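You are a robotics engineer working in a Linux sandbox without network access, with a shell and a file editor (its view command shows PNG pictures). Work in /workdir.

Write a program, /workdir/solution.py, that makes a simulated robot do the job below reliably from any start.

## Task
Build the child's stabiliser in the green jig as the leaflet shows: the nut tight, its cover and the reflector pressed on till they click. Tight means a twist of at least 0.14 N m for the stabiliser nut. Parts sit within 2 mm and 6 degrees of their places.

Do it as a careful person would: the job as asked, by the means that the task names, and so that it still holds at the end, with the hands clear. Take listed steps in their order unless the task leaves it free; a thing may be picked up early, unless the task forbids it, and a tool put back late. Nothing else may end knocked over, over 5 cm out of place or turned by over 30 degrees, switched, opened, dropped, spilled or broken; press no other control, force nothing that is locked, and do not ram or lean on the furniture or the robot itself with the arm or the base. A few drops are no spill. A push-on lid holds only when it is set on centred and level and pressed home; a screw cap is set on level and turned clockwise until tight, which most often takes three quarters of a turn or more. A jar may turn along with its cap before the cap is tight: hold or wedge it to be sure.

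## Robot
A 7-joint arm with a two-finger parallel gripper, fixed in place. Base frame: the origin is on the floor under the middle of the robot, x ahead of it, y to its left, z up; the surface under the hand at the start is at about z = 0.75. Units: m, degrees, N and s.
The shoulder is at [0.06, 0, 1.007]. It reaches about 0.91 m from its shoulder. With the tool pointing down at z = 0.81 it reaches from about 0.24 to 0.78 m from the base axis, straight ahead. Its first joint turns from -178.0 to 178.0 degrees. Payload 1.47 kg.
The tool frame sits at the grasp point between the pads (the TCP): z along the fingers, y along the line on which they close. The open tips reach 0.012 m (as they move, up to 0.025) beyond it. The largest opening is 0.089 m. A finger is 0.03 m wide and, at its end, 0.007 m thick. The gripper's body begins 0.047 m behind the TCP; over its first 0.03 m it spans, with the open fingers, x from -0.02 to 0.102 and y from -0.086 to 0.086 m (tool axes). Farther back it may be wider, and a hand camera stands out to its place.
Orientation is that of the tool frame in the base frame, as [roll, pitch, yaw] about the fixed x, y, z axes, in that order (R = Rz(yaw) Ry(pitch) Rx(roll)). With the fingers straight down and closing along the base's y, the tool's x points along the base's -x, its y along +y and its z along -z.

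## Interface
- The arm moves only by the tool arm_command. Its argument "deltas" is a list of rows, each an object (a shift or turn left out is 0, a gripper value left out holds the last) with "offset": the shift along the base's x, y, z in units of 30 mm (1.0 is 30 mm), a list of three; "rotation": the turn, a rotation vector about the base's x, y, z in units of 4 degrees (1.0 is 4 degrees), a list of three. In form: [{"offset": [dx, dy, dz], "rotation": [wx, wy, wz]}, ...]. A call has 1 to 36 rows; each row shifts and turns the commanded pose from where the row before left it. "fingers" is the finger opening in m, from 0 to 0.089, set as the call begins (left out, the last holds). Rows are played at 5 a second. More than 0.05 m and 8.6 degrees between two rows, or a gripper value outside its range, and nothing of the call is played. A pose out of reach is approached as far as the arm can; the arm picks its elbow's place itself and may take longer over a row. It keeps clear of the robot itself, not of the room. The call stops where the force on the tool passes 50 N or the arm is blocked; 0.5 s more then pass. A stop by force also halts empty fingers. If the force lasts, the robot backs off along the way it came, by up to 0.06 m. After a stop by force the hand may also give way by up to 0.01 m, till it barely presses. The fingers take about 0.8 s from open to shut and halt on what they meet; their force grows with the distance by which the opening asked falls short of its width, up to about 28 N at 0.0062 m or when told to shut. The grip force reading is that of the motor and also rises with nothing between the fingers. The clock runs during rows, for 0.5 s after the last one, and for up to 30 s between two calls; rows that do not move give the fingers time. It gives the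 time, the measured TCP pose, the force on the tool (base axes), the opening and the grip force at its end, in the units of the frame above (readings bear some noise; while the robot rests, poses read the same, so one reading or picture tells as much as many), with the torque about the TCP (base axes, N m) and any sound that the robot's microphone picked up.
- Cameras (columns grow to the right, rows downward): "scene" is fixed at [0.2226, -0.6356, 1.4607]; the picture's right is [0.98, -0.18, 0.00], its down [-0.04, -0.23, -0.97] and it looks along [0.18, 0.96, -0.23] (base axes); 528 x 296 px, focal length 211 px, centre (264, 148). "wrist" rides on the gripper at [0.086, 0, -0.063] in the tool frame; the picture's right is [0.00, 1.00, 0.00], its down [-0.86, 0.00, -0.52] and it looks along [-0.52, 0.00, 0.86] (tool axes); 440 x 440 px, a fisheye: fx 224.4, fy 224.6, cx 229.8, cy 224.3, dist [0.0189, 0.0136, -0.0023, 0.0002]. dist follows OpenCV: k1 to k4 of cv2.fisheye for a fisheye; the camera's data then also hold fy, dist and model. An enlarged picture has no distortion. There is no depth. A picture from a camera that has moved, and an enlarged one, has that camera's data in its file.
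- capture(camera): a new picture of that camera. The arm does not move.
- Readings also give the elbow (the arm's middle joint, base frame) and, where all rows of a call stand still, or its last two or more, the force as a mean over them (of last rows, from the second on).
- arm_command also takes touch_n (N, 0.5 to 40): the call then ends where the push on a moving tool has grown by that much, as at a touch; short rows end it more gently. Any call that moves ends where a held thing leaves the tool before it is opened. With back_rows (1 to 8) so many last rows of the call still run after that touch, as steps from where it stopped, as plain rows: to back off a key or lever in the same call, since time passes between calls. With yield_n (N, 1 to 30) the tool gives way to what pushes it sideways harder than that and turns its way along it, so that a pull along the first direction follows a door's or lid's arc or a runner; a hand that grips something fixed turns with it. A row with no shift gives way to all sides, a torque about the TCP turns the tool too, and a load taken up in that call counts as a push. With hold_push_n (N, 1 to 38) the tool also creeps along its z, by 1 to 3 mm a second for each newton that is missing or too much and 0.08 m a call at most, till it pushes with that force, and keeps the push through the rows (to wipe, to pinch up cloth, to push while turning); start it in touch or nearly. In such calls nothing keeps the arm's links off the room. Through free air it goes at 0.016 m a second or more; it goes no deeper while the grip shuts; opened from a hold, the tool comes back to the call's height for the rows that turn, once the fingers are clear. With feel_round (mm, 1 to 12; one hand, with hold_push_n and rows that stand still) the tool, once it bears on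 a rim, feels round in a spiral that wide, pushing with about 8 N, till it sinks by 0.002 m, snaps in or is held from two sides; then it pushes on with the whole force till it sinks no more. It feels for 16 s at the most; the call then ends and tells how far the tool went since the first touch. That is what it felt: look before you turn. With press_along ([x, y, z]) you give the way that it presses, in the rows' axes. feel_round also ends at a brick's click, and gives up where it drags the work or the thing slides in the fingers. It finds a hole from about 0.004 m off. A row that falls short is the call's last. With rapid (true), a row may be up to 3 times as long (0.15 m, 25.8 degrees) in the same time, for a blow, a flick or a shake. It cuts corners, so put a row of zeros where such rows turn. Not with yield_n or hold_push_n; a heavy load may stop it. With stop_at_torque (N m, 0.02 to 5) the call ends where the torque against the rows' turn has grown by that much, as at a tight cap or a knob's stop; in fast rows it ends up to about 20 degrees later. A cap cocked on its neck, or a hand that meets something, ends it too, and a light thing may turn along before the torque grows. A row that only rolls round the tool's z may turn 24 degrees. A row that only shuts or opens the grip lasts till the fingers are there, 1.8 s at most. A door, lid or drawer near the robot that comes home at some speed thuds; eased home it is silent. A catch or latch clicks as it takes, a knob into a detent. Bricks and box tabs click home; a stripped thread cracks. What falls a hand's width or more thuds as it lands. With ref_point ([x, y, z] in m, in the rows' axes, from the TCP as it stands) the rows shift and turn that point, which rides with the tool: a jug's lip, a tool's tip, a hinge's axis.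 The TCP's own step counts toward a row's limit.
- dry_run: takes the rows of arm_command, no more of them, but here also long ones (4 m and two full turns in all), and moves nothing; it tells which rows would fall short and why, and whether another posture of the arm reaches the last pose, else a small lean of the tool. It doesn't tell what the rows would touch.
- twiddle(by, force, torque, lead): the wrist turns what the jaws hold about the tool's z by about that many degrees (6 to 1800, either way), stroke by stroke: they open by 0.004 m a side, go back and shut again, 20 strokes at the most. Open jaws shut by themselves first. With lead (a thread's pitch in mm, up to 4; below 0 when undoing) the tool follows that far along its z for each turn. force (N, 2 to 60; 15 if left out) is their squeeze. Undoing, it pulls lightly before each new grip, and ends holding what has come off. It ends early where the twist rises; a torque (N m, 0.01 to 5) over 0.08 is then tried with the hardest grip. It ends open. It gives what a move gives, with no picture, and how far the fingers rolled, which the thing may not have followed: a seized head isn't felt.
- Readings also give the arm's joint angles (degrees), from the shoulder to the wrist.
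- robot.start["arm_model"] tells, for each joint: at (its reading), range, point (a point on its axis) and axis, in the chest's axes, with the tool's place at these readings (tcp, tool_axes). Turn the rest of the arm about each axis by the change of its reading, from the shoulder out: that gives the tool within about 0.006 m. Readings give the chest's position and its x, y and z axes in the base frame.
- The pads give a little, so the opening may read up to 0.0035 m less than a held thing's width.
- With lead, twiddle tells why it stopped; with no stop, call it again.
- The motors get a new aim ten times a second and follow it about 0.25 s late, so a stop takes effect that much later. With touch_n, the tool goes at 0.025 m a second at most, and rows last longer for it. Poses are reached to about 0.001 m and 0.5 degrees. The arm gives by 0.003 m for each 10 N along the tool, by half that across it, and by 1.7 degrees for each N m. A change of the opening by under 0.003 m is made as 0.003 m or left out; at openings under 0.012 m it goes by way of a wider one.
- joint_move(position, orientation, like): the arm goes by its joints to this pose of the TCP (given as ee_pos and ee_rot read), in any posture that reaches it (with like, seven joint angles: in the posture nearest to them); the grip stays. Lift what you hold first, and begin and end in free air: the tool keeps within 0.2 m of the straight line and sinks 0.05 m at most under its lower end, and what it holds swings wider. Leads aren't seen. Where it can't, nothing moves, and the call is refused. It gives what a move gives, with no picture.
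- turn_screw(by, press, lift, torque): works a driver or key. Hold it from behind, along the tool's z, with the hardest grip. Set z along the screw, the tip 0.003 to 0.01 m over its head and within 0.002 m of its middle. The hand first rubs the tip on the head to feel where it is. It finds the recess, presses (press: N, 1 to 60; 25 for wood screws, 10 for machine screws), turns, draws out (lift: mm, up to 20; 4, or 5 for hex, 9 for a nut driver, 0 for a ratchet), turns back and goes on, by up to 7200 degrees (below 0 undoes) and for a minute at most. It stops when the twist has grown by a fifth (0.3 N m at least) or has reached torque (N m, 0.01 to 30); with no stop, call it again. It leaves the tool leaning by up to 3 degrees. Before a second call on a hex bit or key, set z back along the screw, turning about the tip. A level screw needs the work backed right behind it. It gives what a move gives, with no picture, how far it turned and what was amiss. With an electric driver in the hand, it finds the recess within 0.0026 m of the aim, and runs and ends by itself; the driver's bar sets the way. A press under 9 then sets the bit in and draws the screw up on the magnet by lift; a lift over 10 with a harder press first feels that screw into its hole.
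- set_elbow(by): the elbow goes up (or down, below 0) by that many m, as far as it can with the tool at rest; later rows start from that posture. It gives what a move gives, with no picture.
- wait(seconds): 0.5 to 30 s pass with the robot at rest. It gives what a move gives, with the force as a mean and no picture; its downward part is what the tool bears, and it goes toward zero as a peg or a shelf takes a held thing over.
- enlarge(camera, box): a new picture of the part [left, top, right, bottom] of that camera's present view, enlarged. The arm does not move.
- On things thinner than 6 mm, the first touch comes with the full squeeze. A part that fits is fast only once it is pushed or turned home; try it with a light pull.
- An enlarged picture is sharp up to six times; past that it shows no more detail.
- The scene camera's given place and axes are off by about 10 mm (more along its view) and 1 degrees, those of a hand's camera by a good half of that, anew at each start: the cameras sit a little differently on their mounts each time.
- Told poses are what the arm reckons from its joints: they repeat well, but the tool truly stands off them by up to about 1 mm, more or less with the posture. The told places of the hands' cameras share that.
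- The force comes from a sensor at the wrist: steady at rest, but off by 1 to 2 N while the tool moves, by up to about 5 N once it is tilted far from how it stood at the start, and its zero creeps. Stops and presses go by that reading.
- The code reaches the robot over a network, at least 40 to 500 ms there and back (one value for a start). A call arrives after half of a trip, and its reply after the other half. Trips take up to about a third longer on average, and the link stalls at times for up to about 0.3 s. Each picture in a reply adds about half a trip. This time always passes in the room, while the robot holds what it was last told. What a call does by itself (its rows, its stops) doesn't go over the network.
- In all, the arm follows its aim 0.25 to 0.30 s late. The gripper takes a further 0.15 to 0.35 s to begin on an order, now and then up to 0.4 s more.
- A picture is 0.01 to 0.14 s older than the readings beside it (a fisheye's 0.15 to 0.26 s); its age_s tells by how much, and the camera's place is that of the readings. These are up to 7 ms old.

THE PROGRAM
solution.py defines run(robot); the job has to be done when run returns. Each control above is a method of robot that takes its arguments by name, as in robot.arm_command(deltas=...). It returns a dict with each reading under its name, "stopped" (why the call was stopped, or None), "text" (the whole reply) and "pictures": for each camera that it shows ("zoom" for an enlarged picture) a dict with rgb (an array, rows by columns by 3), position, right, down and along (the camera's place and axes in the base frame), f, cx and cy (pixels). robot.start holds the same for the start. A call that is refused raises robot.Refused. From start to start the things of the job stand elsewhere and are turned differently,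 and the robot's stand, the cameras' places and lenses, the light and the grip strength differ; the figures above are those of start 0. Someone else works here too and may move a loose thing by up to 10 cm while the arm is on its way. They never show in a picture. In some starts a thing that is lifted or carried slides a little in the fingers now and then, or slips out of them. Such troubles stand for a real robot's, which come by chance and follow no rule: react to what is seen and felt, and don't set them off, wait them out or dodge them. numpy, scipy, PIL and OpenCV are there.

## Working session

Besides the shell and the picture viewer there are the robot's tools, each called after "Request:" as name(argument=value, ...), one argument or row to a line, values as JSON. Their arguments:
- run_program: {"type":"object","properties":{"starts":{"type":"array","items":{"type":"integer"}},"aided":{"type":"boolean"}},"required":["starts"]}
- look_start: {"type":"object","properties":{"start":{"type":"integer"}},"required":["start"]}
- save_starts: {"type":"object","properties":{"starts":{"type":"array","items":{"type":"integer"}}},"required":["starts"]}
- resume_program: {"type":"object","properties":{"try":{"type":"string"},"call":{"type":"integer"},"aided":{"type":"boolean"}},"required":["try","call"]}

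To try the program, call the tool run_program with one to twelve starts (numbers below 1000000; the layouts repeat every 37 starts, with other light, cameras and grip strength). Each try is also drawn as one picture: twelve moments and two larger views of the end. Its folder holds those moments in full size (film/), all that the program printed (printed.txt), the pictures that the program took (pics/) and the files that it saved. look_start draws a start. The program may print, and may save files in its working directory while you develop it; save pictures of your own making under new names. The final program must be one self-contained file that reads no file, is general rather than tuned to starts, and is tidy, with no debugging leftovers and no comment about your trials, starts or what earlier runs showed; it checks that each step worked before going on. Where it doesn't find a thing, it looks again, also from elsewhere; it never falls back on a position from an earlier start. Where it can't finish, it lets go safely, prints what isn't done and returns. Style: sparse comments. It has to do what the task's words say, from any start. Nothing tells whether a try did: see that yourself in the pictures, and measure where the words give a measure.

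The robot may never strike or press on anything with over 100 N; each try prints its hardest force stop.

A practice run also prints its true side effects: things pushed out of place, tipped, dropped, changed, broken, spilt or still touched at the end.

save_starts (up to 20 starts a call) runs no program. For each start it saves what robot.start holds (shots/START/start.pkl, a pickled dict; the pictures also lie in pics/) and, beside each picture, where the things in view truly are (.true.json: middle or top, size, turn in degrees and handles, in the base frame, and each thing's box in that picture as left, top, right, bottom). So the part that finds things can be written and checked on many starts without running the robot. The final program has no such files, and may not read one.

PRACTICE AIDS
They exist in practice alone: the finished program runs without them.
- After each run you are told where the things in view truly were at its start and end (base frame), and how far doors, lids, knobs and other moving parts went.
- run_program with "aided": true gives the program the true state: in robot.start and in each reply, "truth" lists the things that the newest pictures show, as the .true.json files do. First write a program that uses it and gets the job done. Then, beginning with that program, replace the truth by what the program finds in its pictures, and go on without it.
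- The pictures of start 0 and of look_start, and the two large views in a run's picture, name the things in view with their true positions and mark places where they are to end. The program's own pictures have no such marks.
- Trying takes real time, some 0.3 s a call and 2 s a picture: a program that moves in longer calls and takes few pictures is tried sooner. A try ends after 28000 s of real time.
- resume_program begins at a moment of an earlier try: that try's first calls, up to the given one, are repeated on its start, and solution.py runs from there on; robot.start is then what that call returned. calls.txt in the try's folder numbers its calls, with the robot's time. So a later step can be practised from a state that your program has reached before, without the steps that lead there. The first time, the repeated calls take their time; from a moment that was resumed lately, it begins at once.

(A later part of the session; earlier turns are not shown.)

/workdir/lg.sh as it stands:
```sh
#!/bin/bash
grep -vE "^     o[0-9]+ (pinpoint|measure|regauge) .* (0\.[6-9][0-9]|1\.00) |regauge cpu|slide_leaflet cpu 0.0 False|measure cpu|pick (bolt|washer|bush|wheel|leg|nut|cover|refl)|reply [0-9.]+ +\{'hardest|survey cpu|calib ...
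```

Request:
run_program(
  starts=[201,170,171,138,139,140,141,142,143,144,145,146],
)

```text
start 201: the program ran to its end; ended at 1100 s after 404 calls; force stops 0; side effects: none; picture: runs/078_start201/film.png
truly, at the start (base frame, m): stabiliser axle bolt middle [0.554, 0.299, 0.782], turned -103.0 degrees; stabiliser washer middle [0.619, 0.256, 0.771], turned -55.0 degrees; brass wheel bush middle [0.492, 0.314, 0.767], turned -13.0 degrees; pink stabiliser wheel middle [0.367, 0.803, 0.766], turned -9.0 degrees; stabiliser washer middle [0.644, 0.219, 0.771], turned -55.0 degrees; white stabiliser leg middle [0.669, 0.306, 0.79], turned -48.0 degrees; stabiliser washer middle [0.67, 0.182, 0.771], turned -55.0 degrees; stabiliser nut middle [0.38, 0.536, 0.754], turned 172.0 degrees; black nut cover middle [0.439, 0.416, 0.759], turned -142.0 degrees; stabiliser leaflet middle [0.631, 0.56, 0.883], turned -44.0 degrees; leg rest middle [0.665, 0.311, 0.778], turned -48.0 degrees; washer peg board middle [0.644, 0.219, 0.762], turned -55.0 degrees
truly, at the end (base frame, m): pink stabiliser wheel middle [0.46, 0.487, 0.788], turned -117.0 degrees; stabiliser washer middle [0.459, 0.488, 0.807], turned -9.0 degrees; white stabiliser leg middle [0.514, 0.434, 0.828], turned -45.0 degrees; stabiliser washer middle [0.46, 0.487, 0.813], turned -1.0 degrees; black nut cover middle [0.46, 0.488, 0.824], turned -76.0 degrees; round orange reflector middle [0.49, 0.458, 0.814], turned -145.0 degrees; leg rest middle [0.665, 0.311, 0.778], turned -48.0 degrees; washer peg board middle [0.644, 0.219, 0.762], turned -55.0 degrees; stabiliser leaflet middle [0.61, 0.584, 0.883], turned -45.0 degrees; reflector rest middle [0.778, 0.325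, 0.756], turned -45.0 degrees
nut: the nut is no longer where it was
The stabiliser is built.

start 170: the program ran to its end; ended at 921 s after 376 calls; force stops 0; side effects: none; picture: runs/078_start170/film.png
truly, at the start (base frame, m): stabiliser axle bolt middle [0.442, 0.386, 0.782], turned -65.0 degrees; stabiliser washer middle [0.663, 0.186, 0.771], turned -41.0 degrees; brass wheel bush middle [0.348, 0.528, 0.767], turned -109.0 degrees; pink stabiliser wheel middle [0.41, 0.655, 0.766], turned -70.0 degrees; stabiliser washer middle [0.697, 0.157, 0.771], turned -41.0 degrees; white stabiliser leg middle [0.753, 0.228, 0.79], turned -39.0 degrees; stabiliser washer middle [0.731, 0.128, 0.771], turned -41.0 degrees; stabiliser nut middle [0.583, 0.434, 0.754], turned -167.0 degrees; black nut cover middle [0.53, 0.301, 0.759], turned -46.0 degrees; round orange reflector middle [0.858, 0.308, 0.757], turned 30.0 degrees
truly, at the end (base frame, m): pink stabiliser wheel middle [0.53, 0.418, 0.788], turned -39.0 degrees; stabiliser washer middle [0.53, 0.417, 0.807], turned -10.0 degrees; white stabiliser leg middle [0.585, 0.363, 0.828], turned -45.0 degrees; stabiliser washer middle [0.531, 0.417, 0.813], turned 27.0 degrees; black nut cover middle [0.53, 0.417, 0.824], turned -171.0 degrees; round orange reflector middle [0.561, 0.387, 0.814], turned 126.0 degrees; stabiliser leaflet middle [0.677, 0.522, 0.883], turned -46.0 degrees; washer peg board middle [0.697, 0.157, 0.762], turned -41.0 degrees; leg rest middle [0.748, 0.231, 0.778], turned -39.0 degrees; reflector rest middle [0.849, 0.254, 0.756], turned -45.0 degrees; hand brush middle [0.955, 0.177, 0.789], turned 50.0 degrees
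The stabiliser is built.

start 171: the program ran to its end; ended at 1090 s after 446 calls; force stops 0; side effects: none; picture: runs/078_start171/film.png
truly, at the start (base frame, m): stabiliser axle bolt middle [0.311, 0.421, 0.782], turned -87.0 degrees; stabiliser washer middle [0.456, 0.176, 0.771], turned -40.0 degrees; brass wheel bush middle [0.248, 0.416, 0.767], turned -21.0 degrees; pink stabiliser wheel middle [0.222, 0.675, 0.766], turned 118.0 degrees; stabiliser washer middle [0.491, 0.147, 0.771], turned -40.0 degrees; white stabiliser leg middle [0.595, 0.19, 0.79], turned -46.0 degrees; stabiliser washer middle [0.526, 0.119, 0.771], turned -40.0 degrees; stabiliser nut middle [0.312, 0.361, 0.754], turned -80.0 degrees; black nut cover middle [0.06, 0.608, 0.759], turned 30.0 degrees; round orange reflector middle [0.513, 0.312, 0.757], turned 76.0 degrees
truly, at the end (base frame, m): pink stabiliser wheel middle [0.353, 0.382, 0.788], turned 109.0 degrees; stabiliser washer middle [0.353, 0.382, 0.807], turned -10.0 degrees; white stabiliser leg middle [0.408, 0.327, 0.828], turned -45.0 degrees; stabiliser washer middle [0.354, 0.382, 0.813], turned 27.0 degrees; black nut cover middle [0.354, 0.382, 0.824], turned 16.0 degrees; round orange reflector middle [0.384, 0.352, 0.814], turned -10.0 degrees; stabiliser leaflet middle [0.521, 0.464, 0.883], turned -45.0 degrees; washer peg board middle [0.491, 0.147, 0.762], turned -40.0 degrees; leg rest middle [0.591, 0.194, 0.778], turned -46.0 degrees; reflector rest middle [0.672, 0.219, 0.756], turned -45.0 degrees; hand brush middle [0.778, 0.142, 0.789], turned 50.0 degrees
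The stabiliser is built.

start 138: the program ran to its end; ended at 1320 s after 511 calls; force stops 0; side effects: none; picture: runs/078_start138/film.png
truly, at the start (base frame, m): stabiliser axle bolt middle [0.717, -0.056, 0.782], turned 115.0 degrees; stabiliser washer middle [0.599, -0.222, 0.771], turned -70.0 degrees; brass wheel bush middle [0.618, 0.187, 0.767], turned 117.0 degrees; pink stabiliser wheel middle [0.701, 0.384, 0.766], turned 82.0 degrees; stabiliser washer middle [0.614, -0.264, 0.771], turned -70.0 degrees; white stabiliser leg middle [0.699, -0.213, 0.79], turned -90.0 degrees; stabiliser washer middle [0.629, -0.306, 0.771], turned -70.0 degrees; stabiliser nut middle [0.709, 0.186, 0.754], turned -54.0 degrees; black nut cover middle [0.596, 0.037, 0.759], turned 16.0 degrees; round orange reflector middle [0.591, -0.059, 0.757], turned -26.0 degrees
truly, at the end (base frame, m): pink stabiliser wheel middle [0.671, 0.071, 0.788], turned 95.0 degrees; stabiliser washer middle [0.67, 0.07, 0.807], turned -70.0 degrees; white stabiliser leg middle [0.67, -0.007, 0.828], turned -90.0 degrees; stabiliser washer middle [0.67, 0.07, 0.813], turned -14.0 degrees; black nut cover middle [0.67, 0.07, 0.824], turned 106.0 degrees; round orange reflector middle [0.67, 0.027, 0.814], turned -77.0 degrees; stabiliser leaflet middle [0.847, 0.01, 0.883], turned -90.0 degrees; leg rest middle [0.699, -0.207, 0.778], turned -90.0 degrees; washer peg board middle [0.614, -0.264, 0.762], turned -70.0 degrees; reflector rest middle [0.78, -0.27, 0.756], turned -90.0 degrees; hand brush middle [0.8, -0.4, 0.789], turned 5.0 degrees
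bolt: the move ended early
bolt: the bolt is not in the fingers
wheel: the wheel is not where it seemed to be
The stabiliser is built.

start 139: the program ran to its end; ended at 857 s after 351 calls; force stops 0; side effects: none; picture: runs/078_start139/film.png
truly, at the start (base frame, m): stabiliser axle bolt middle [0.531, 0.159, 0.782], turned -100.0 degrees; stabiliser washer middle [0.604, 0.145, 0.771], turned -55.0 degrees; brass wheel bush middle [0.401, 0.416, 0.767], turned 9.0 degrees; pink stabiliser wheel middle [0.373, 0.649, 0.766], turned 91.0 degrees; stabiliser washer middle [0.63, 0.109, 0.771], turned -55.0 degrees; white stabiliser leg middle [0.707, 0.141, 0.79], turned -45.0 degrees; stabiliser washer middle [0.656, 0.072, 0.771], turned -55.0 degrees; stabiliser nut middle [0.384, 0.324, 0.754], turned -100.0 degrees; black nut cover middle [0.481, 0.22, 0.759], turned 44.0 degrees; round orange reflector middle [0.825, 0.252, 0.757], turned 146.0 degrees
truly, at the end (base frame, m): pink stabiliser wheel middle [0.46, 0.347, 0.788], turned 122.0 degrees; stabiliser washer middle [0.46, 0.347, 0.807], turned -14.0 degrees; white stabiliser leg middle [0.514, 0.292, 0.828], turned -45.0 degrees; stabiliser washer middle [0.46, 0.346, 0.813], turned 10.0 degrees; black nut cover middle [0.46, 0.346, 0.824], turned -82.0 degrees; round orange reflector middle [0.49, 0.316, 0.814], turned -137.0 degrees; stabiliser leaflet middle [0.627, 0.429, 0.883], turned -45.0 degrees; washer peg board middle [0.63, 0.109, 0.762], turned -55.0 degrees; leg rest middle [0.703, 0.145, 0.778], turned -45.0 degrees; reflector rest middle [0.778, 0.184, 0.756], turned -45.0 degrees; hand brush middle [0.884, 0.106, 0.789], turned 50.0 degrees
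The stabiliser is built.

start 140: the program ran to its end; ended at 1087 s after 436 calls; force stops 0; side effects: none; picture: runs/078_start140/film.png
truly, at the start (base frame, m): stabiliser axle bolt middle [0.296, 0.41, 0.782], turned 29.0 degrees; stabiliser washer middle [0.498, 0.244, 0.771], turned -56.0 degrees; brass wheel bush middle [0.32, 0.783, 0.767], turned 65.0 degrees; pink stabiliser wheel middle [0.133, 0.699, 0.766], turned 50.0 degrees; stabiliser washer middle [0.523, 0.206, 0.771], turned -56.0 degrees; white stabiliser leg middle [0.556, 0.287, 0.79], turned -52.0 degrees; stabiliser washer middle [0.548, 0.169, 0.771], turned -56.0 degrees; stabiliser nut middle [0.227, 0.466, 0.754], turned 155.0 degrees; black nut cover middle [0.369, 0.348, 0.759], turned -162.0 degrees; round orange reflector middle [0.448, 0.313, 0.757], turned -127.0 degrees; washer peg board middle [0.523, 0.206, 0.762], turned -56.0 degrees; leg rest middle [0.553, 0.292, 0.778], turned -52.0 degrees; reflector rest middle [0.636, 0.325, 0.756], turned -45.0 degrees; hand brush middle [0.743, 0.248, 0.789], turned 50.0 degrees
truly, at the end (base frame, m): pink stabiliser wheel middle [0.318, 0.488, 0.788], turned 47.0 degrees; stabiliser washer middle [0.318, 0.488, 0.807], turned -13.0 degrees; white stabiliser leg middle [0.372, 0.434, 0.828], turned -45.0 degrees; stabiliser washer middle [0.318, 0.487, 0.813], turned -4.0 degrees; black nut cover middle [0.318, 0.488, 0.824], turned 148.0 degrees; round orange reflector middle [0.348, 0.458, 0.814], turned -62.0 degrees; stabiliser leaflet middle [0.486, 0.57, 0.883], turned -45.0 degrees; leg rest middle [0.553, 0.292, 0.778], turned -52.0 degrees; washer peg board middle [0.523, 0.206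, 0.762], turned -56.0 degrees; reflector rest middle [0.636, 0.325, 0.756], turned -45.0 degrees; hand brush middle [0.743, 0.248, 0.789], turned 50.0 degrees
bush: the move ended early
bush: the fingers cannot close on the bush where it lay
bush: the fingers cannot close on the bush where it lay
The stabiliser is built.

start 141: the program ran to its end; ended at 1063 s after 402 calls; force stops 0; side effects: none; picture: runs/078_start141/film.png
truly, at the start (base frame, m): stabiliser axle bolt middle [0.36, 0.739, 0.782], turned -62.0 degrees; stabiliser washer middle [0.5, 0.225, 0.771], turned -50.0 degrees; brass wheel bush middle [0.306, 0.392, 0.767], turned 46.0 degrees; pink stabiliser wheel middle [0.191, 0.593, 0.766], turned -41.0 degrees; stabiliser washer middle [0.529, 0.191, 0.771], turned -50.0 degrees; white stabiliser leg middle [0.591, 0.24, 0.79], turned -43.0 degrees; stabiliser washer middle [0.558, 0.156, 0.771], turned -50.0 degrees; stabiliser nut middle [0.084, 0.663, 0.754], turned -175.0 degrees; black nut cover middle [0.308, 0.53, 0.759], turned 62.0 degrees; round orange reflector middle [0.339, 0.355, 0.757], turned 112.0 degrees; stabiliser leaflet middle [0.521, 0.535, 0.883], turned -45.0 degrees; washer peg board middle [0.529, 0.191, 0.762], turned -50.0 degrees; leg rest middle [0.587, 0.245, 0.778], turned -43.0 degrees
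truly, at the end (base frame, m): pink stabiliser wheel middle [0.353, 0.453, 0.788], turned -50.0 degrees; stabiliser washer middle [0.353, 0.453, 0.807], turned -13.0 degrees; white stabiliser leg middle [0.408, 0.399, 0.828], turned -45.0 degrees; stabiliser washer middle [0.354, 0.452, 0.813], turned 3.0 degrees; black nut cover middle [0.354, 0.453, 0.824], turned 79.0 degrees; round orange reflector middle [0.384, 0.423, 0.814], turned -171.0 degrees; stabiliser leaflet middle [0.521, 0.535, 0.883], turned -45.0 degrees; washer peg board middle [0.529, 0.191, 0.762], turned -50.0 degrees; leg rest middle [0.587, 0.245, 0.778], turned -43.0 degrees; reflector rest middle [0.672, 0.29, 0.756], turned -45.0 degrees; hand brush middle [0.778, 0.212, 0.789], turned 50.0 degrees
bolt: the move ended early
bolt: the fingers cannot close on the bolt where it lay
The stabiliser is built.

start 142: the program ran to its end; ended at 849 s after 353 calls; force stops 0; side effects: none; picture: runs/078_start142/film.png
truly, at the start (base frame, m): stabiliser axle bolt middle [0.239, 0.399, 0.782], turned 86.0 degrees; brass wheel bush middle [0.322, 0.36, 0.767], turned 2.0 degrees; pink stabiliser wheel middle [0.155, 0.65, 0.766], turned 75.0 degrees; stabiliser washer middle [0.516, 0.126, 0.771], turned -55.0 degrees; white stabiliser leg middle [0.592, 0.169, 0.79], turned -50.0 degrees; stabiliser nut middle [0.232, 0.495, 0.754], turned -99.0 degrees; black nut cover middle [0.143, 0.469, 0.759], turned 128.0 degrees
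truly, at the end (base frame, m): pink stabiliser wheel middle [0.354, 0.382, 0.788], turned 66.0 degrees; white stabiliser leg middle [0.408, 0.328, 0.828], turned -45.0 degrees; stabiliser washer middle [0.353, 0.382, 0.813], turned -9.0 degrees; black nut cover middle [0.354, 0.382, 0.824], turned 122.0 degrees; round orange reflector middle [0.383, 0.352, 0.814], turned -16.0 degrees; stabiliser leaflet middle [0.521, 0.464, 0.883], turned -45.0 degrees; washer peg board middle [0.516, 0.126, 0.762], turned -55.0 degrees; leg rest middle [0.588, 0.173, 0.778], turned -50.0 degrees; reflector rest middle [0.672, 0.216, 0.756], turned -39.0 degrees; hand brush middle [0.778, 0.142, 0.789], turned 50.0 degrees
reflector: the fingers met something beside the reflector
The stabiliser is built.

start 143: the program ran to its end; ended at 886 s after 360 calls; force stops 0; side effects: none; picture: runs/078_start143/film.png
truly, at the start (base frame, m): stabiliser axle bolt middle [0.437, 0.264, 0.782], turned -4.0 degrees; stabiliser washer middle [0.527, 0.186, 0.771], turned -32.0 degrees; brass wheel bush middle [0.27, 0.529, 0.767], turned -63.0 degrees; pink stabiliser wheel middle [0.329, 0.648, 0.766], turned -129.0 degrees; stabiliser washer middle [0.565, 0.162, 0.771], turned -32.0 degrees; white stabiliser leg middle [0.679, 0.166, 0.79], turned -41.0 degrees; stabiliser washer middle [0.603, 0.138, 0.771], turned -32.0 degrees; stabiliser nut middle [0.236, 0.577, 0.754], turned -24.0 degrees; black nut cover middle [0.287, 0.405, 0.759], turned 21.0 degrees; round orange reflector middle [0.432, 0.324, 0.758], turned 63.0 degrees; washer peg board middle [0.565, 0.162, 0.762], turned -32.0 degrees; leg rest middle [0.675, 0.17, 0.778], turned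 -41.0 degrees; stabiliser leaflet middle [0.592, 0.464, 0.883], turned -45.0 degrees; reflector rest middle [0.743, 0.219, 0.756], turned -45.0 degrees
truly, at the end (base frame, m): pink stabiliser wheel middle [0.424, 0.382, 0.788], turned -127.0 degrees; stabiliser washer middle [0.424, 0.382, 0.807], turned -50.0 degrees; white stabiliser leg middle [0.479, 0.328, 0.828], turned -45.0 degrees; stabiliser washer middle [0.424, 0.382, 0.813], turned 31.0 degrees; black nut cover middle [0.424, 0.382, 0.824], turned 33.0 degrees; round orange reflector middle [0.455, 0.352, 0.814], turned 177.0 degrees; washer peg board middle [0.565, 0.162, 0.762], turned -32.0 degrees; stabiliser leaflet middle [0.592, 0.464, 0.883], turned -45.0 degrees; leg rest middle [0.675, 0.17, 0.778], turned -41.0 degrees; reflector rest middle [0.743, 0.219, 0.756], turned -45.0 degrees
bolt: the reflector is not where it seemed to be
The stabiliser is built.

start 144: the program ran to its end; ended at 849 s after 346 calls; force stops 0; side effects: none; picture: runs/078_start144/film.png
truly, at the start (base frame, m): stabiliser axle bolt middle [0.249, 0.507, 0.782], turned 24.0 degrees; stabiliser washer middle [0.495, 0.24, 0.771], turned -45.0 degrees; brass wheel bush middle [0.179, 0.509, 0.767], turned -19.0 degrees; pink stabiliser wheel middle [0.254, 0.726, 0.766], turned 44.0 degrees; stabiliser washer middle [0.527, 0.208, 0.771], turned -45.0 degrees; white stabiliser leg middle [0.6, 0.225, 0.79], turned -45.0 degrees; stabiliser washer middle [0.559, 0.177, 0.771], turned -45.0 degrees; stabiliser nut middle [0.349, 0.337, 0.754], turned -162.0 degrees; black nut cover middle [0.402, 0.313, 0.759], turned 38.0 degrees; round orange reflector middle [0.515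, 0.313, 0.757], turned 118.0 degrees; stabiliser leaflet middle [0.519, 0.505, 0.883], turned -45.0 degrees
truly, at the end (base frame, m): pink stabiliser wheel middle [0.353, 0.452, 0.788], turned 85.0 degrees; stabiliser washer middle [0.354, 0.453, 0.807], turned -12.0 degrees; white stabiliser leg middle [0.408, 0.399, 0.828], turned -45.0 degrees; stabiliser washer middle [0.354, 0.452, 0.813], turned 25.0 degrees; black nut cover middle [0.354, 0.453, 0.824], turned 81.0 degrees; round orange reflector middle [0.384, 0.423, 0.814], turned 144.0 degrees; stabiliser leaflet middle [0.519, 0.505, 0.883], turned -45.0 degrees; washer peg board middle [0.527, 0.209, 0.762], turned -45.0 degrees; leg rest middle [0.596, 0.229, 0.778], turned -45.0 degrees; reflector rest middle [0.672, 0.29, 0.756], turned -45.0 degrees; hand brush middle [0.778, 0.212, 0.789], turned 50.0 degrees
cover: the cover is no longer where it was
The stabiliser is built.

start 145: the program ran to its end; ended at 814 s after 351 calls; force stops 0; side effects: none; picture: runs/078_start145/film.png
truly, at the start (base frame, m): stabiliser axle bolt middle [0.203, 0.531, 0.782], turned -11.0 degrees; stabiliser washer middle [0.436, 0.281, 0.771], turned -29.0 degrees; brass wheel bush middle [0.298, 0.732, 0.767], turned -83.0 degrees; pink stabiliser wheel middle [0.203, 0.791, 0.766], turned 20.0 degrees; white stabiliser leg middle [0.547, 0.314, 0.79], turned -42.0 degrees; stabiliser nut middle [0.2, 0.622, 0.754], turned -65.0 degrees; black nut cover middle [0.283, 0.444, 0.759], turned 78.0 degrees; round orange reflector middle [0.707, 0.349, 0.757], turned -63.0 degrees
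truly, at the end (base frame, m): pink stabiliser wheel middle [0.319, 0.487, 0.788], turned 40.0 degrees; stabiliser washer middle [0.318, 0.488, 0.807], turned -14.0 degrees; white stabiliser leg middle [0.372, 0.434, 0.828], turned -45.0 degrees; stabiliser washer middle [0.319, 0.488, 0.813], turned 17.0 degrees; black nut cover middle [0.318, 0.488, 0.824], turned 164.0 degrees; round orange reflector middle [0.348, 0.458, 0.814], turned 62.0 degrees; stabiliser leaflet middle [0.486, 0.57, 0.883], turned -45.0 degrees; washer peg board middle [0.475, 0.26, 0.762], turned -29.0 degrees; leg rest middle [0.542, 0.318, 0.778], turned -42.0 degrees; hand brush middle [0.743, 0.248, 0.789], turned 50.0 degrees
The stabiliser is built.

start 146: the program ran to its end; ended at 895 s after 343 calls; force stops 0; side effects: none; picture: runs/078_start146/film.png
truly, at the start (base frame, m): stabiliser axle bolt middle [0.342, 0.533, 0.782], turned 112.0 degrees; stabiliser washer middle [0.522, 0.383, 0.771], turned -49.0 degrees; brass wheel bush middle [0.464, 0.542, 0.767], turned 124.0 degrees; pink stabiliser wheel middle [0.24, 0.8, 0.766], turned 102.0 degrees; white stabiliser leg middle [0.638, 0.36, 0.79], turned -43.0 degrees; stabiliser nut middle [0.253, 0.58, 0.754], turned 131.0 degrees; black nut cover middle [0.418, 0.435, 0.759], turned -65.0 degrees
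truly, at the end (base frame, m): pink stabiliser wheel middle [0.389, 0.559, 0.788], turned 133.0 degrees; stabiliser washer middle [0.389, 0.559, 0.807], turned -14.0 degrees; white stabiliser leg middle [0.443, 0.504, 0.828], turned -45.0 degrees; stabiliser washer middle [0.389, 0.558, 0.813], turned -6.0 degrees; black nut cover middle [0.389, 0.558, 0.824], turned -119.0 degrees; round orange reflector middle [0.419, 0.528, 0.814], turned 110.0 degrees; stabiliser leaflet middle [0.556, 0.641, 0.883], turned -45.0 degrees; washer peg board middle [0.551, 0.35, 0.762], turned -49.0 degrees; leg rest middle [0.633, 0.364, 0.778], turned -43.0 degrees; reflector rest middle [0.707, 0.396, 0.756], turned -45.0 degrees; hand brush middle [0.813, 0.318, 0.789], turned 50.0 degrees
The stabiliser is built.
```

```bash
cd /workdir; for r in 138 140 141; do echo == $r; ./lg.sh 078_start$r 170 | grep -B7 -A6 "TROUBLE" | head -60; done
```

```text
== 138
 plan_pick cpu 0.5 cover angles [40. 0. 0.] gap 40 room 8.0 pad [5. -0. 17.9]
 o005 best_of bolt 0.90 [126.1 47.2 -0.] lean 0 moved [-0. 0.1 0.]
 o006 best_of bolt 0.90 [126.1 47.2 -0.] lean 0 moved [0.1 0.1 0.1]
 plan_pick cpu 0.3 bolt angles [55. 0. 0.] gap 24 room 8.0 pad [-9. -0. 10.9]
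 o008 support bolt 0.80 [126. 47.1 0.5] lean 0 moved [0. -0.1 -0.]
[188s] insert bolt
 reply 192.4 stopped in row 11: the held thing left the tool; the commanded pose is now the measured one {} 
 TROUBLE in insert the move ended early s2
 POSTURE False [64. 50. -57. 81. 11. 66. 84.] [-32. 70. 110.]
 o010 find_on_axis bolt 0.34 [-0.1 0.2 10.3] lean 0 moved [-0.2 -0.1 0.8]
 o011 check_assembly bolt 0.29 [2.4 -0. 13.3] lean 29 moved [-0.5 0.4 1.2]
[211s] seek bolt
 POSTURE False [52. 60. -56. 72. 17. 65. 82.] [-32. 68. 109.]
 POSTURE False [70. 34. -62. 122. 10. 24. 52.] [-50. 34. 100.]
--
[256s] drag bolt
 plan_drag cpu 0.0 None
 POSTURE False [46. 39. -45. 98. 21. 44. 40.] [-18. 43. 66.]
 reply 279.9 {'OOR': 'row 1'} [30. 42. -24. 99. -70. 36. 123.]
 ELBOW [0.228, 0.236, 1.0761] [0.2708, 0.0961, 1.1929] [64. 72. -66. 105. 17. 16. 69.] [30. 42. -24. 99. -70. 36. 123.] dt 3.3 moved [0.7 0.2 -0.6]
 o015 support bolt 0.79 [28.8 45.6 8.8] lean 94 moved [0. 0. 0.]
 reply 291.3 stopped in row 6: the held thing left the tool; the commanded pose is now the measured one {} 
 TROUBLE in pick the bolt is not in the fingers s3
[296s] seek bolt
 o016 LOCATE bolt guess [59.1 52.2 0.] 0.60 [62. 54.3 6.6] lean 94
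 plan_pick cpu 0.2 nut angles [150. 0. 0.] gap 31 room 8.0 pad [0. -0. 21.1]
 plan_pick cpu 0.4 cover angles [40. 0. 0.] gap 40 room 8.0 pad [5. -0. 17.9]
 o017 best_of bolt 0.68 [32.2 40.7 9.2] lean 94 moved [-0.2 -0.1 -0.3]
 plan_pick cpu 0.3 bolt angles [-66. 38. 0.] gap 17 room 1.4 pad [-12. 0. 21.7]
--
[759s] insert bush
 push 4 foot [0.4 0.1 21.6] F [-0.6 -0.3 0.7] gap 14.4
 o053 find_on_axis bush 0.72 [-0.7 0.4 21.8] lean 0 moved [0.2 -0.1 -0.8]
STEP wheel t=786.0 s6
 plan_pick cpu 0.2 nut angles [150. 0. 0.] gap 31 room 8.0 pad [0. -0. 21.1]
 plan_pick cpu 0.5 cover angles [-0. 0. 0.] gap 40 room 8.0 pad [9. 0. 17.9]
 o054 best_of wheel 0.03 [-320.1 35.5 -0.] lean 0 moved [0.3 0.2 0.1]
 TROUBLE in measure the wheel is not where it seemed to be s7
 TROUBLE in pick the wheel is not where it seemed to be 
[792s] seek wheel
 o055 find_pose wheel 0.92 [-360.9 -33.4 0.1] lean 0 moved [-0.1 -0.2 -0.1]
 o056 LOCATE wheel guess [-366.3 -34.2 0.] 0.92 [-360.8 -33.4 16.6] lean 0
 plan_pick cpu 0.1 nut angles [150. 0. 0.] gap 31 room 8.0 pad [0. -0. 21.1]
 plan_pick cpu 0.3 cover angles [-0. 0. 0.] gap 40 room 8.0 pad [9. 0. 17.9]
 o057 best_of wheel 0.82 [-361. -33.6 0.1] lean 0 moved [-0.2 0. -0.1]
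== 140
 plan_pick cpu 0.2 nut angles [-150. 0. 0.] gap 31 room 8.0 pad [0. -0. 21.1]
 o019 best_of bush 0.85 [-207.5 209.9 0.2] lean 0 moved [-0. -0.1 -0.2]
 o020 best_of bush 0.84 [-207.5 209.9 0.2] lean 0 moved [0.1 -0.2 -0.2]
 plan_pick cpu 1.3 bush angles [30. 45. 0.] gap 22 room 4.7 pad [0. 0. 20.2]
 o022 support bush 0.84 [-207.3 210.4 -0.8] lean 0 moved [0.1 -0.1 0.1]
[282s] insert bush
 reply 287.5 stopped in row 9: the held thing left the tool; the commanded pose is now the measured one {'heard': 'thud'} 
 TROUBLE in insert the move ended early s4
[291s] seek bush
 o024 LOCATE bush guess [-210.9 202.3 0.] 0.69 [-211.1 202.1 7.2] lean 90
 plan_pick cpu 0.2 nut angles [-150. 0. 0.] gap 31 room 8.0 pad [0. -0. 21.1]
 o025 best_of bush 0.75 [-226.5 195.8 7.1] lean 90 moved [0. 0. 0.1]
 plan_pick cpu 0.0 bush None
 plan_pick cpu 0.4 bush None
--
 plan_pick cpu 0.0 bush None
 plan_pick cpu 0.3 bush None
 plan_pick cpu 0.3 bush None
 slide_leaflet cpu 0.6 False [59.7 80.8 0.] 0.1
[310s] drag bush
 plan_drag cpu 0.3 (array([40., 38., 0.]), array([-3.9, -44.8, 0.]))
 push feel tip [-212.1 191.7 9.3] F [3.9 2.8 5.4] gap 0.0
 TROUBLE in pick the fingers cannot close on the bush where it lay s5
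[339s] seek bush
 o026 LOCATE bush guess [-207.2 165. 0.] 0.72 [-206.2 161.7 7.1] lean 90
 plan_pick cpu 0.2 nut angles [-150. 0. 0.] gap 31 room 8.0 pad [0. -0. 21.1]
 o027 best_of bush 0.65 [-222.8 157.9 7.] lean 90 moved [-0.2 0. -0.]
 plan_pick cpu 0.0 bush None
 plan_pick cpu 0.6 bush None
--
 plan_pick cpu 0.0 bush None
 plan_pick cpu 0.6 bush None
 plan_pick cpu 0.4 bush None
 slide_leaflet cpu 1.0 False [59.7 80.8 0.] 0.1
[361s] drag bush
 plan_drag cpu 0.3 (array([30., 30., 0.]), array([-3.9, -44.8, 0.]))
 push feel tip [-205.1 150.1 7.5] F [3.9 2.6 5.7] gap 0.0
 TROUBLE in pick the fingers cannot close on the bush where it lay s6
[386s] seek bush
 o028 LOCATE bush guess [-205.7 122.4 0.] 0.71 [-205.6 118.9 7.1] lean 90
 plan_pick cpu 0.3 nut angles [-150. 0. 0.] gap 31 room 8.0 pad [0. -0. 21.1]
 o029 best_of bush 0.68 [-188.3 119.3 7.] lean 90 moved [0.2 -0.1 0.1]
 plan_pick cpu 0.1 bush None
 plan_pick cpu 1.0 bush angles [136. 10. 0.] gap 58 room 6.3 ROUGH pad [-9. 18. 20.3]
== 141
 plan_pick cpu 0.2 reflector angles [90. 0. 0.] gap 37 room 8.0 pad [0. -0. 20.9]
 o005 best_of bolt 0.76 [-197.5 208.3 -0.1] lean 0 moved [-0.4 0.2 0.1]
 o006 best_of bolt 0.77 [-197.5 208.3 -0.1] lean 0 moved [-0.3 0.1 0.1]
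 plan_pick cpu 0.7 bolt angles [18. 38. 0.] gap 17 room 5.9 pad [5. -0. 17.6]
 o008 support bolt 0.86 [-197.3 207.6 1.9] lean 0 moved [-0.1 0.1 -0.]
[197s] insert bolt
 reply 210.1 stopped in row 6: the held thing left the tool; the commanded pose is now the measured one {} 
 TROUBLE in insert the move ended early s2
 o010 find_on_axis bolt 0.26 [0.2 -0.2 11.1] lean 0 moved [-0.3 -0. 0.1]
 o011 check_assembly bolt 0.28 [-0.4 2.7 11.] lean 19 moved [-2.6 0.5 2.6]
[226s] seek bolt
 o012 LOCATE bolt guess [-49.7 3.7 0.] 0.50 [-52.7 4. 10.8] lean 105
 o013 LOCATE bolt guess [0. -0. 8.] 0.61 [-53.1 3.3 10.5] lean 102
 plan_pick cpu 0.4 cover angles [90. 0. 0.] gap 40 room 7.1 pad [-9. -0. 17.9]
--
 plan_pick cpu 0.1 bolt None
 plan_pick cpu 4.3 bolt angles [135. 0. 0.] gap 17 room 1.0 ROUGH pad [14. 0. 20.9]
 plan_pick cpu 0.5 bolt angles [-69. 30. -10.] gap 17 room 1.8 ROUGH ROUGH pad [-14. 0. 22.5]
[302s] drag bolt
 plan_drag cpu 0.6 (array([120., 38., 0.]), array([-4.1, -44.8, 0.]))
 push 4 tip [-63.6 23.5 9.8] F [0.2 1. 2.8] gap 0.0
 push feel tip [-67.7 -19.4 9.5] F [2.2 2.1 7.1] gap 0.0
 TROUBLE in pick the fingers cannot close on the bolt where it lay s3
[329s] seek bolt
 o015 LOCATE bolt guess [-58.6 -49.9 0.] 0.60 [-63. -47.5 6.5] lean 94
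 plan_pick cpu 0.2 cover angles [120. 0. 0.] gap 40 room 8.0 pad [0. -0. 17.9]
 plan_pick cpu 0.2 reflector angles [90. 0. 0.] gap 37 room 8.0 pad [0. -0. 20.9]
 o016 best_of bolt 0.66 [-34. -62. 9.2] lean 94 moved [0.2 0. -0.1]
 plan_pick cpu 0.0 bolt angles [-71. 45. 0.] gap 24 room 8.0 pad [-12. -0. 22.]
```

```bash
cd /workdir && for r in 142 201; do echo == $r; ./lg.sh 078_start$r 170 | grep -B7 -A8 -E "TROUBLE|slide_leaflet" | head -70; done; for r in runs/078_*; do echo $r $(grep -c put_down $r/log.txt) $(grep -c drag $r/log.txt) $(grep -i hardest $r/printed.txt) $(grep END $r/log.txt | cut -c1-220); done
```

```text
== 142
[708s] press_home cover
STEP reflector t=709.4 s10
 o080 best_of reflector 0.85 [309.6 95.9 0.1] lean 0 moved [0.1 -0.2 -0.]
 o081 best_of reflector 0.85 [309.6 95.9 0.1] lean 0 moved [-0.1 -0. -0.1]
 plan_pick cpu 0.6 reflector angles [-60. 0. 0.] gap 37 room 8.0 pad [5. -0. 20.9]
 o083 support reflector 0.85 [309.7 96.1 0.1] lean 0 moved [0. -0.1 -0.]
 push 4 tip [304.9 97.7 11.2] F [-0.5 -0.3 1.3] gap 38.0
 TROUBLE in pick the fingers met something beside the reflector s11
[732s] seek reflector
 o084 find_pose reflector 0.77 [309.5 96. 0.8] lean 1 moved [0.2 0.1 -0.3]
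 o085 LOCATE reflector guess [309.4 95.7 0.] 0.77 [309.5 95.9 8.2] lean 1
 o086 best_of reflector 0.87 [309.5 96.2 0.6] lean 1 moved [-0.2 -0.1 0.1]
 plan_pick cpu 0.8 reflector angles [140. 0. 0.] gap 37 room 5.1 pad [0. -0. 21.]
 o088 support reflector 0.86 [309.6 96. 0.3] lean 1 moved [-0. -0.1 -0.]
[791s] insert reflector
 push 4 foot [42.3 0.6 62.2] F [-0.5 -0.1 0.7] gap 22.8
== 201
 o065 best_of nut 1.00 [-90.4 -22.3 0.2] lean 0 moved [0. 0.1 -0.2]
 plan_pick cpu 0.2 nut angles [142. 0. 0.] gap 31 room 8.0 pad [0. -0. 21.1]
 o066 pinpoint nut 0.45 [-90.4 -22.3 1.] lean 0 moved [1.2 -0.9 -0.8]
 o067 support nut 0.00 [-90.4 -22.3 1.] lean 0 moved [-0. 0. -0.]
 o068 pinpoint nut 0.46 [-90.4 -22.3 1.8] lean 0 moved [0. 0.1 -13.]
 o069 pinpoint nut 0.01 [-84.8 -29.6 0.2] lean 0 moved [-0.1 -0.1 -0.]
 o070 support nut 0.00 [-90.4 -22.3 1.8] lean 0 moved [0. -0. 0.]
 TROUBLE in pick the nut is no longer where it was s9
[651s] seek nut
 o071 find_pose nut 0.86 [-124.9 -60.3 0.1] lean 0 moved [-0. -0. -0.]
 o072 LOCATE nut guess [-125.3 -60.6 0.] 0.86 [-124.9 -60.3 4.3] lean 0
 POSTURE False [5. 23. 44. 126. 26. 25. -86.] [55. 34. -112.]
 o073 best_of nut 1.00 [-124.8 -60.3 0.2] lean 0 moved [-0. 0.1 -0.2]
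 plan_pick cpu 0.2 nut angles [83. 0. 0.] gap 31 room 8.0 pad [0. -0. 21.2]
 o075 support nut 0.94 [-124.9 -60.3 0.2] lean 0 moved [0. -0. -0.]
[695s] insert nut
--
 o090 best_of reflector 0.79 [320.1 192.3 0.] lean 0 moved [-0.2 -0.1 -0.1]
 o091 best_of reflector 0.80 [320.1 192.3 0.] lean 0 moved [-0.1 0. -0.1]
 plan_pick cpu 0.1 reflector None
 plan_pick cpu 1.5 reflector None
 plan_pick cpu 1.4 reflector None
 plan_pick cpu 0.1 reflector None
 plan_pick cpu 0.4 reflector angles [50. 45. 0.] gap 30 room 8.0 ROUGH pad [-9. -0. 18.9]
 slide_leaflet cpu 1.5 True [39.9 78.3 0.] 0.3
 o092 best_of reflector 0.77 [320. 192.3 0.1] lean 0 moved [0.1 -0.1 -0.1]
 o093 best_of reflector 0.77 [320. 192.3 0.1] lean 0 moved [-0.1 0. -0.2]
 plan_pick cpu 0.1 reflector None
 plan_pick cpu 0.4 reflector angles [55. 48. 0.] gap 30 room 8.0 ROUGH pad [-9. 0. 18.7]
 o095 support reflector 0.90 [320.2 192.2 0.2] lean 0 moved [-0. 0.1 -0.]
[995s] put_down
 plan_rest cpu 0.2 [-180. -34.9 0.] lean 0 tool [115. 48. -0.]
 reply 1019.3 {'OOR': 'row 1'} [8. 27. 23. 122. 93. 24. -135.]
runs/078_start138 3 2 END 2
runs/078_start139 0 0 END 2
runs/078_start140 2 4 END 2
runs/078_start141 1 2 END 2
runs/078_start142 0 0 END 2
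runs/078_start143 1 0 END 2
runs/078_start144 0 0 END 2
runs/078_start145 1 0 END 2
runs/078_start146 1 0 END 2
runs/078_start170 2 0 END 2
runs/078_start171 4 0 END 2
runs/078_start201 2 0 END 2
```

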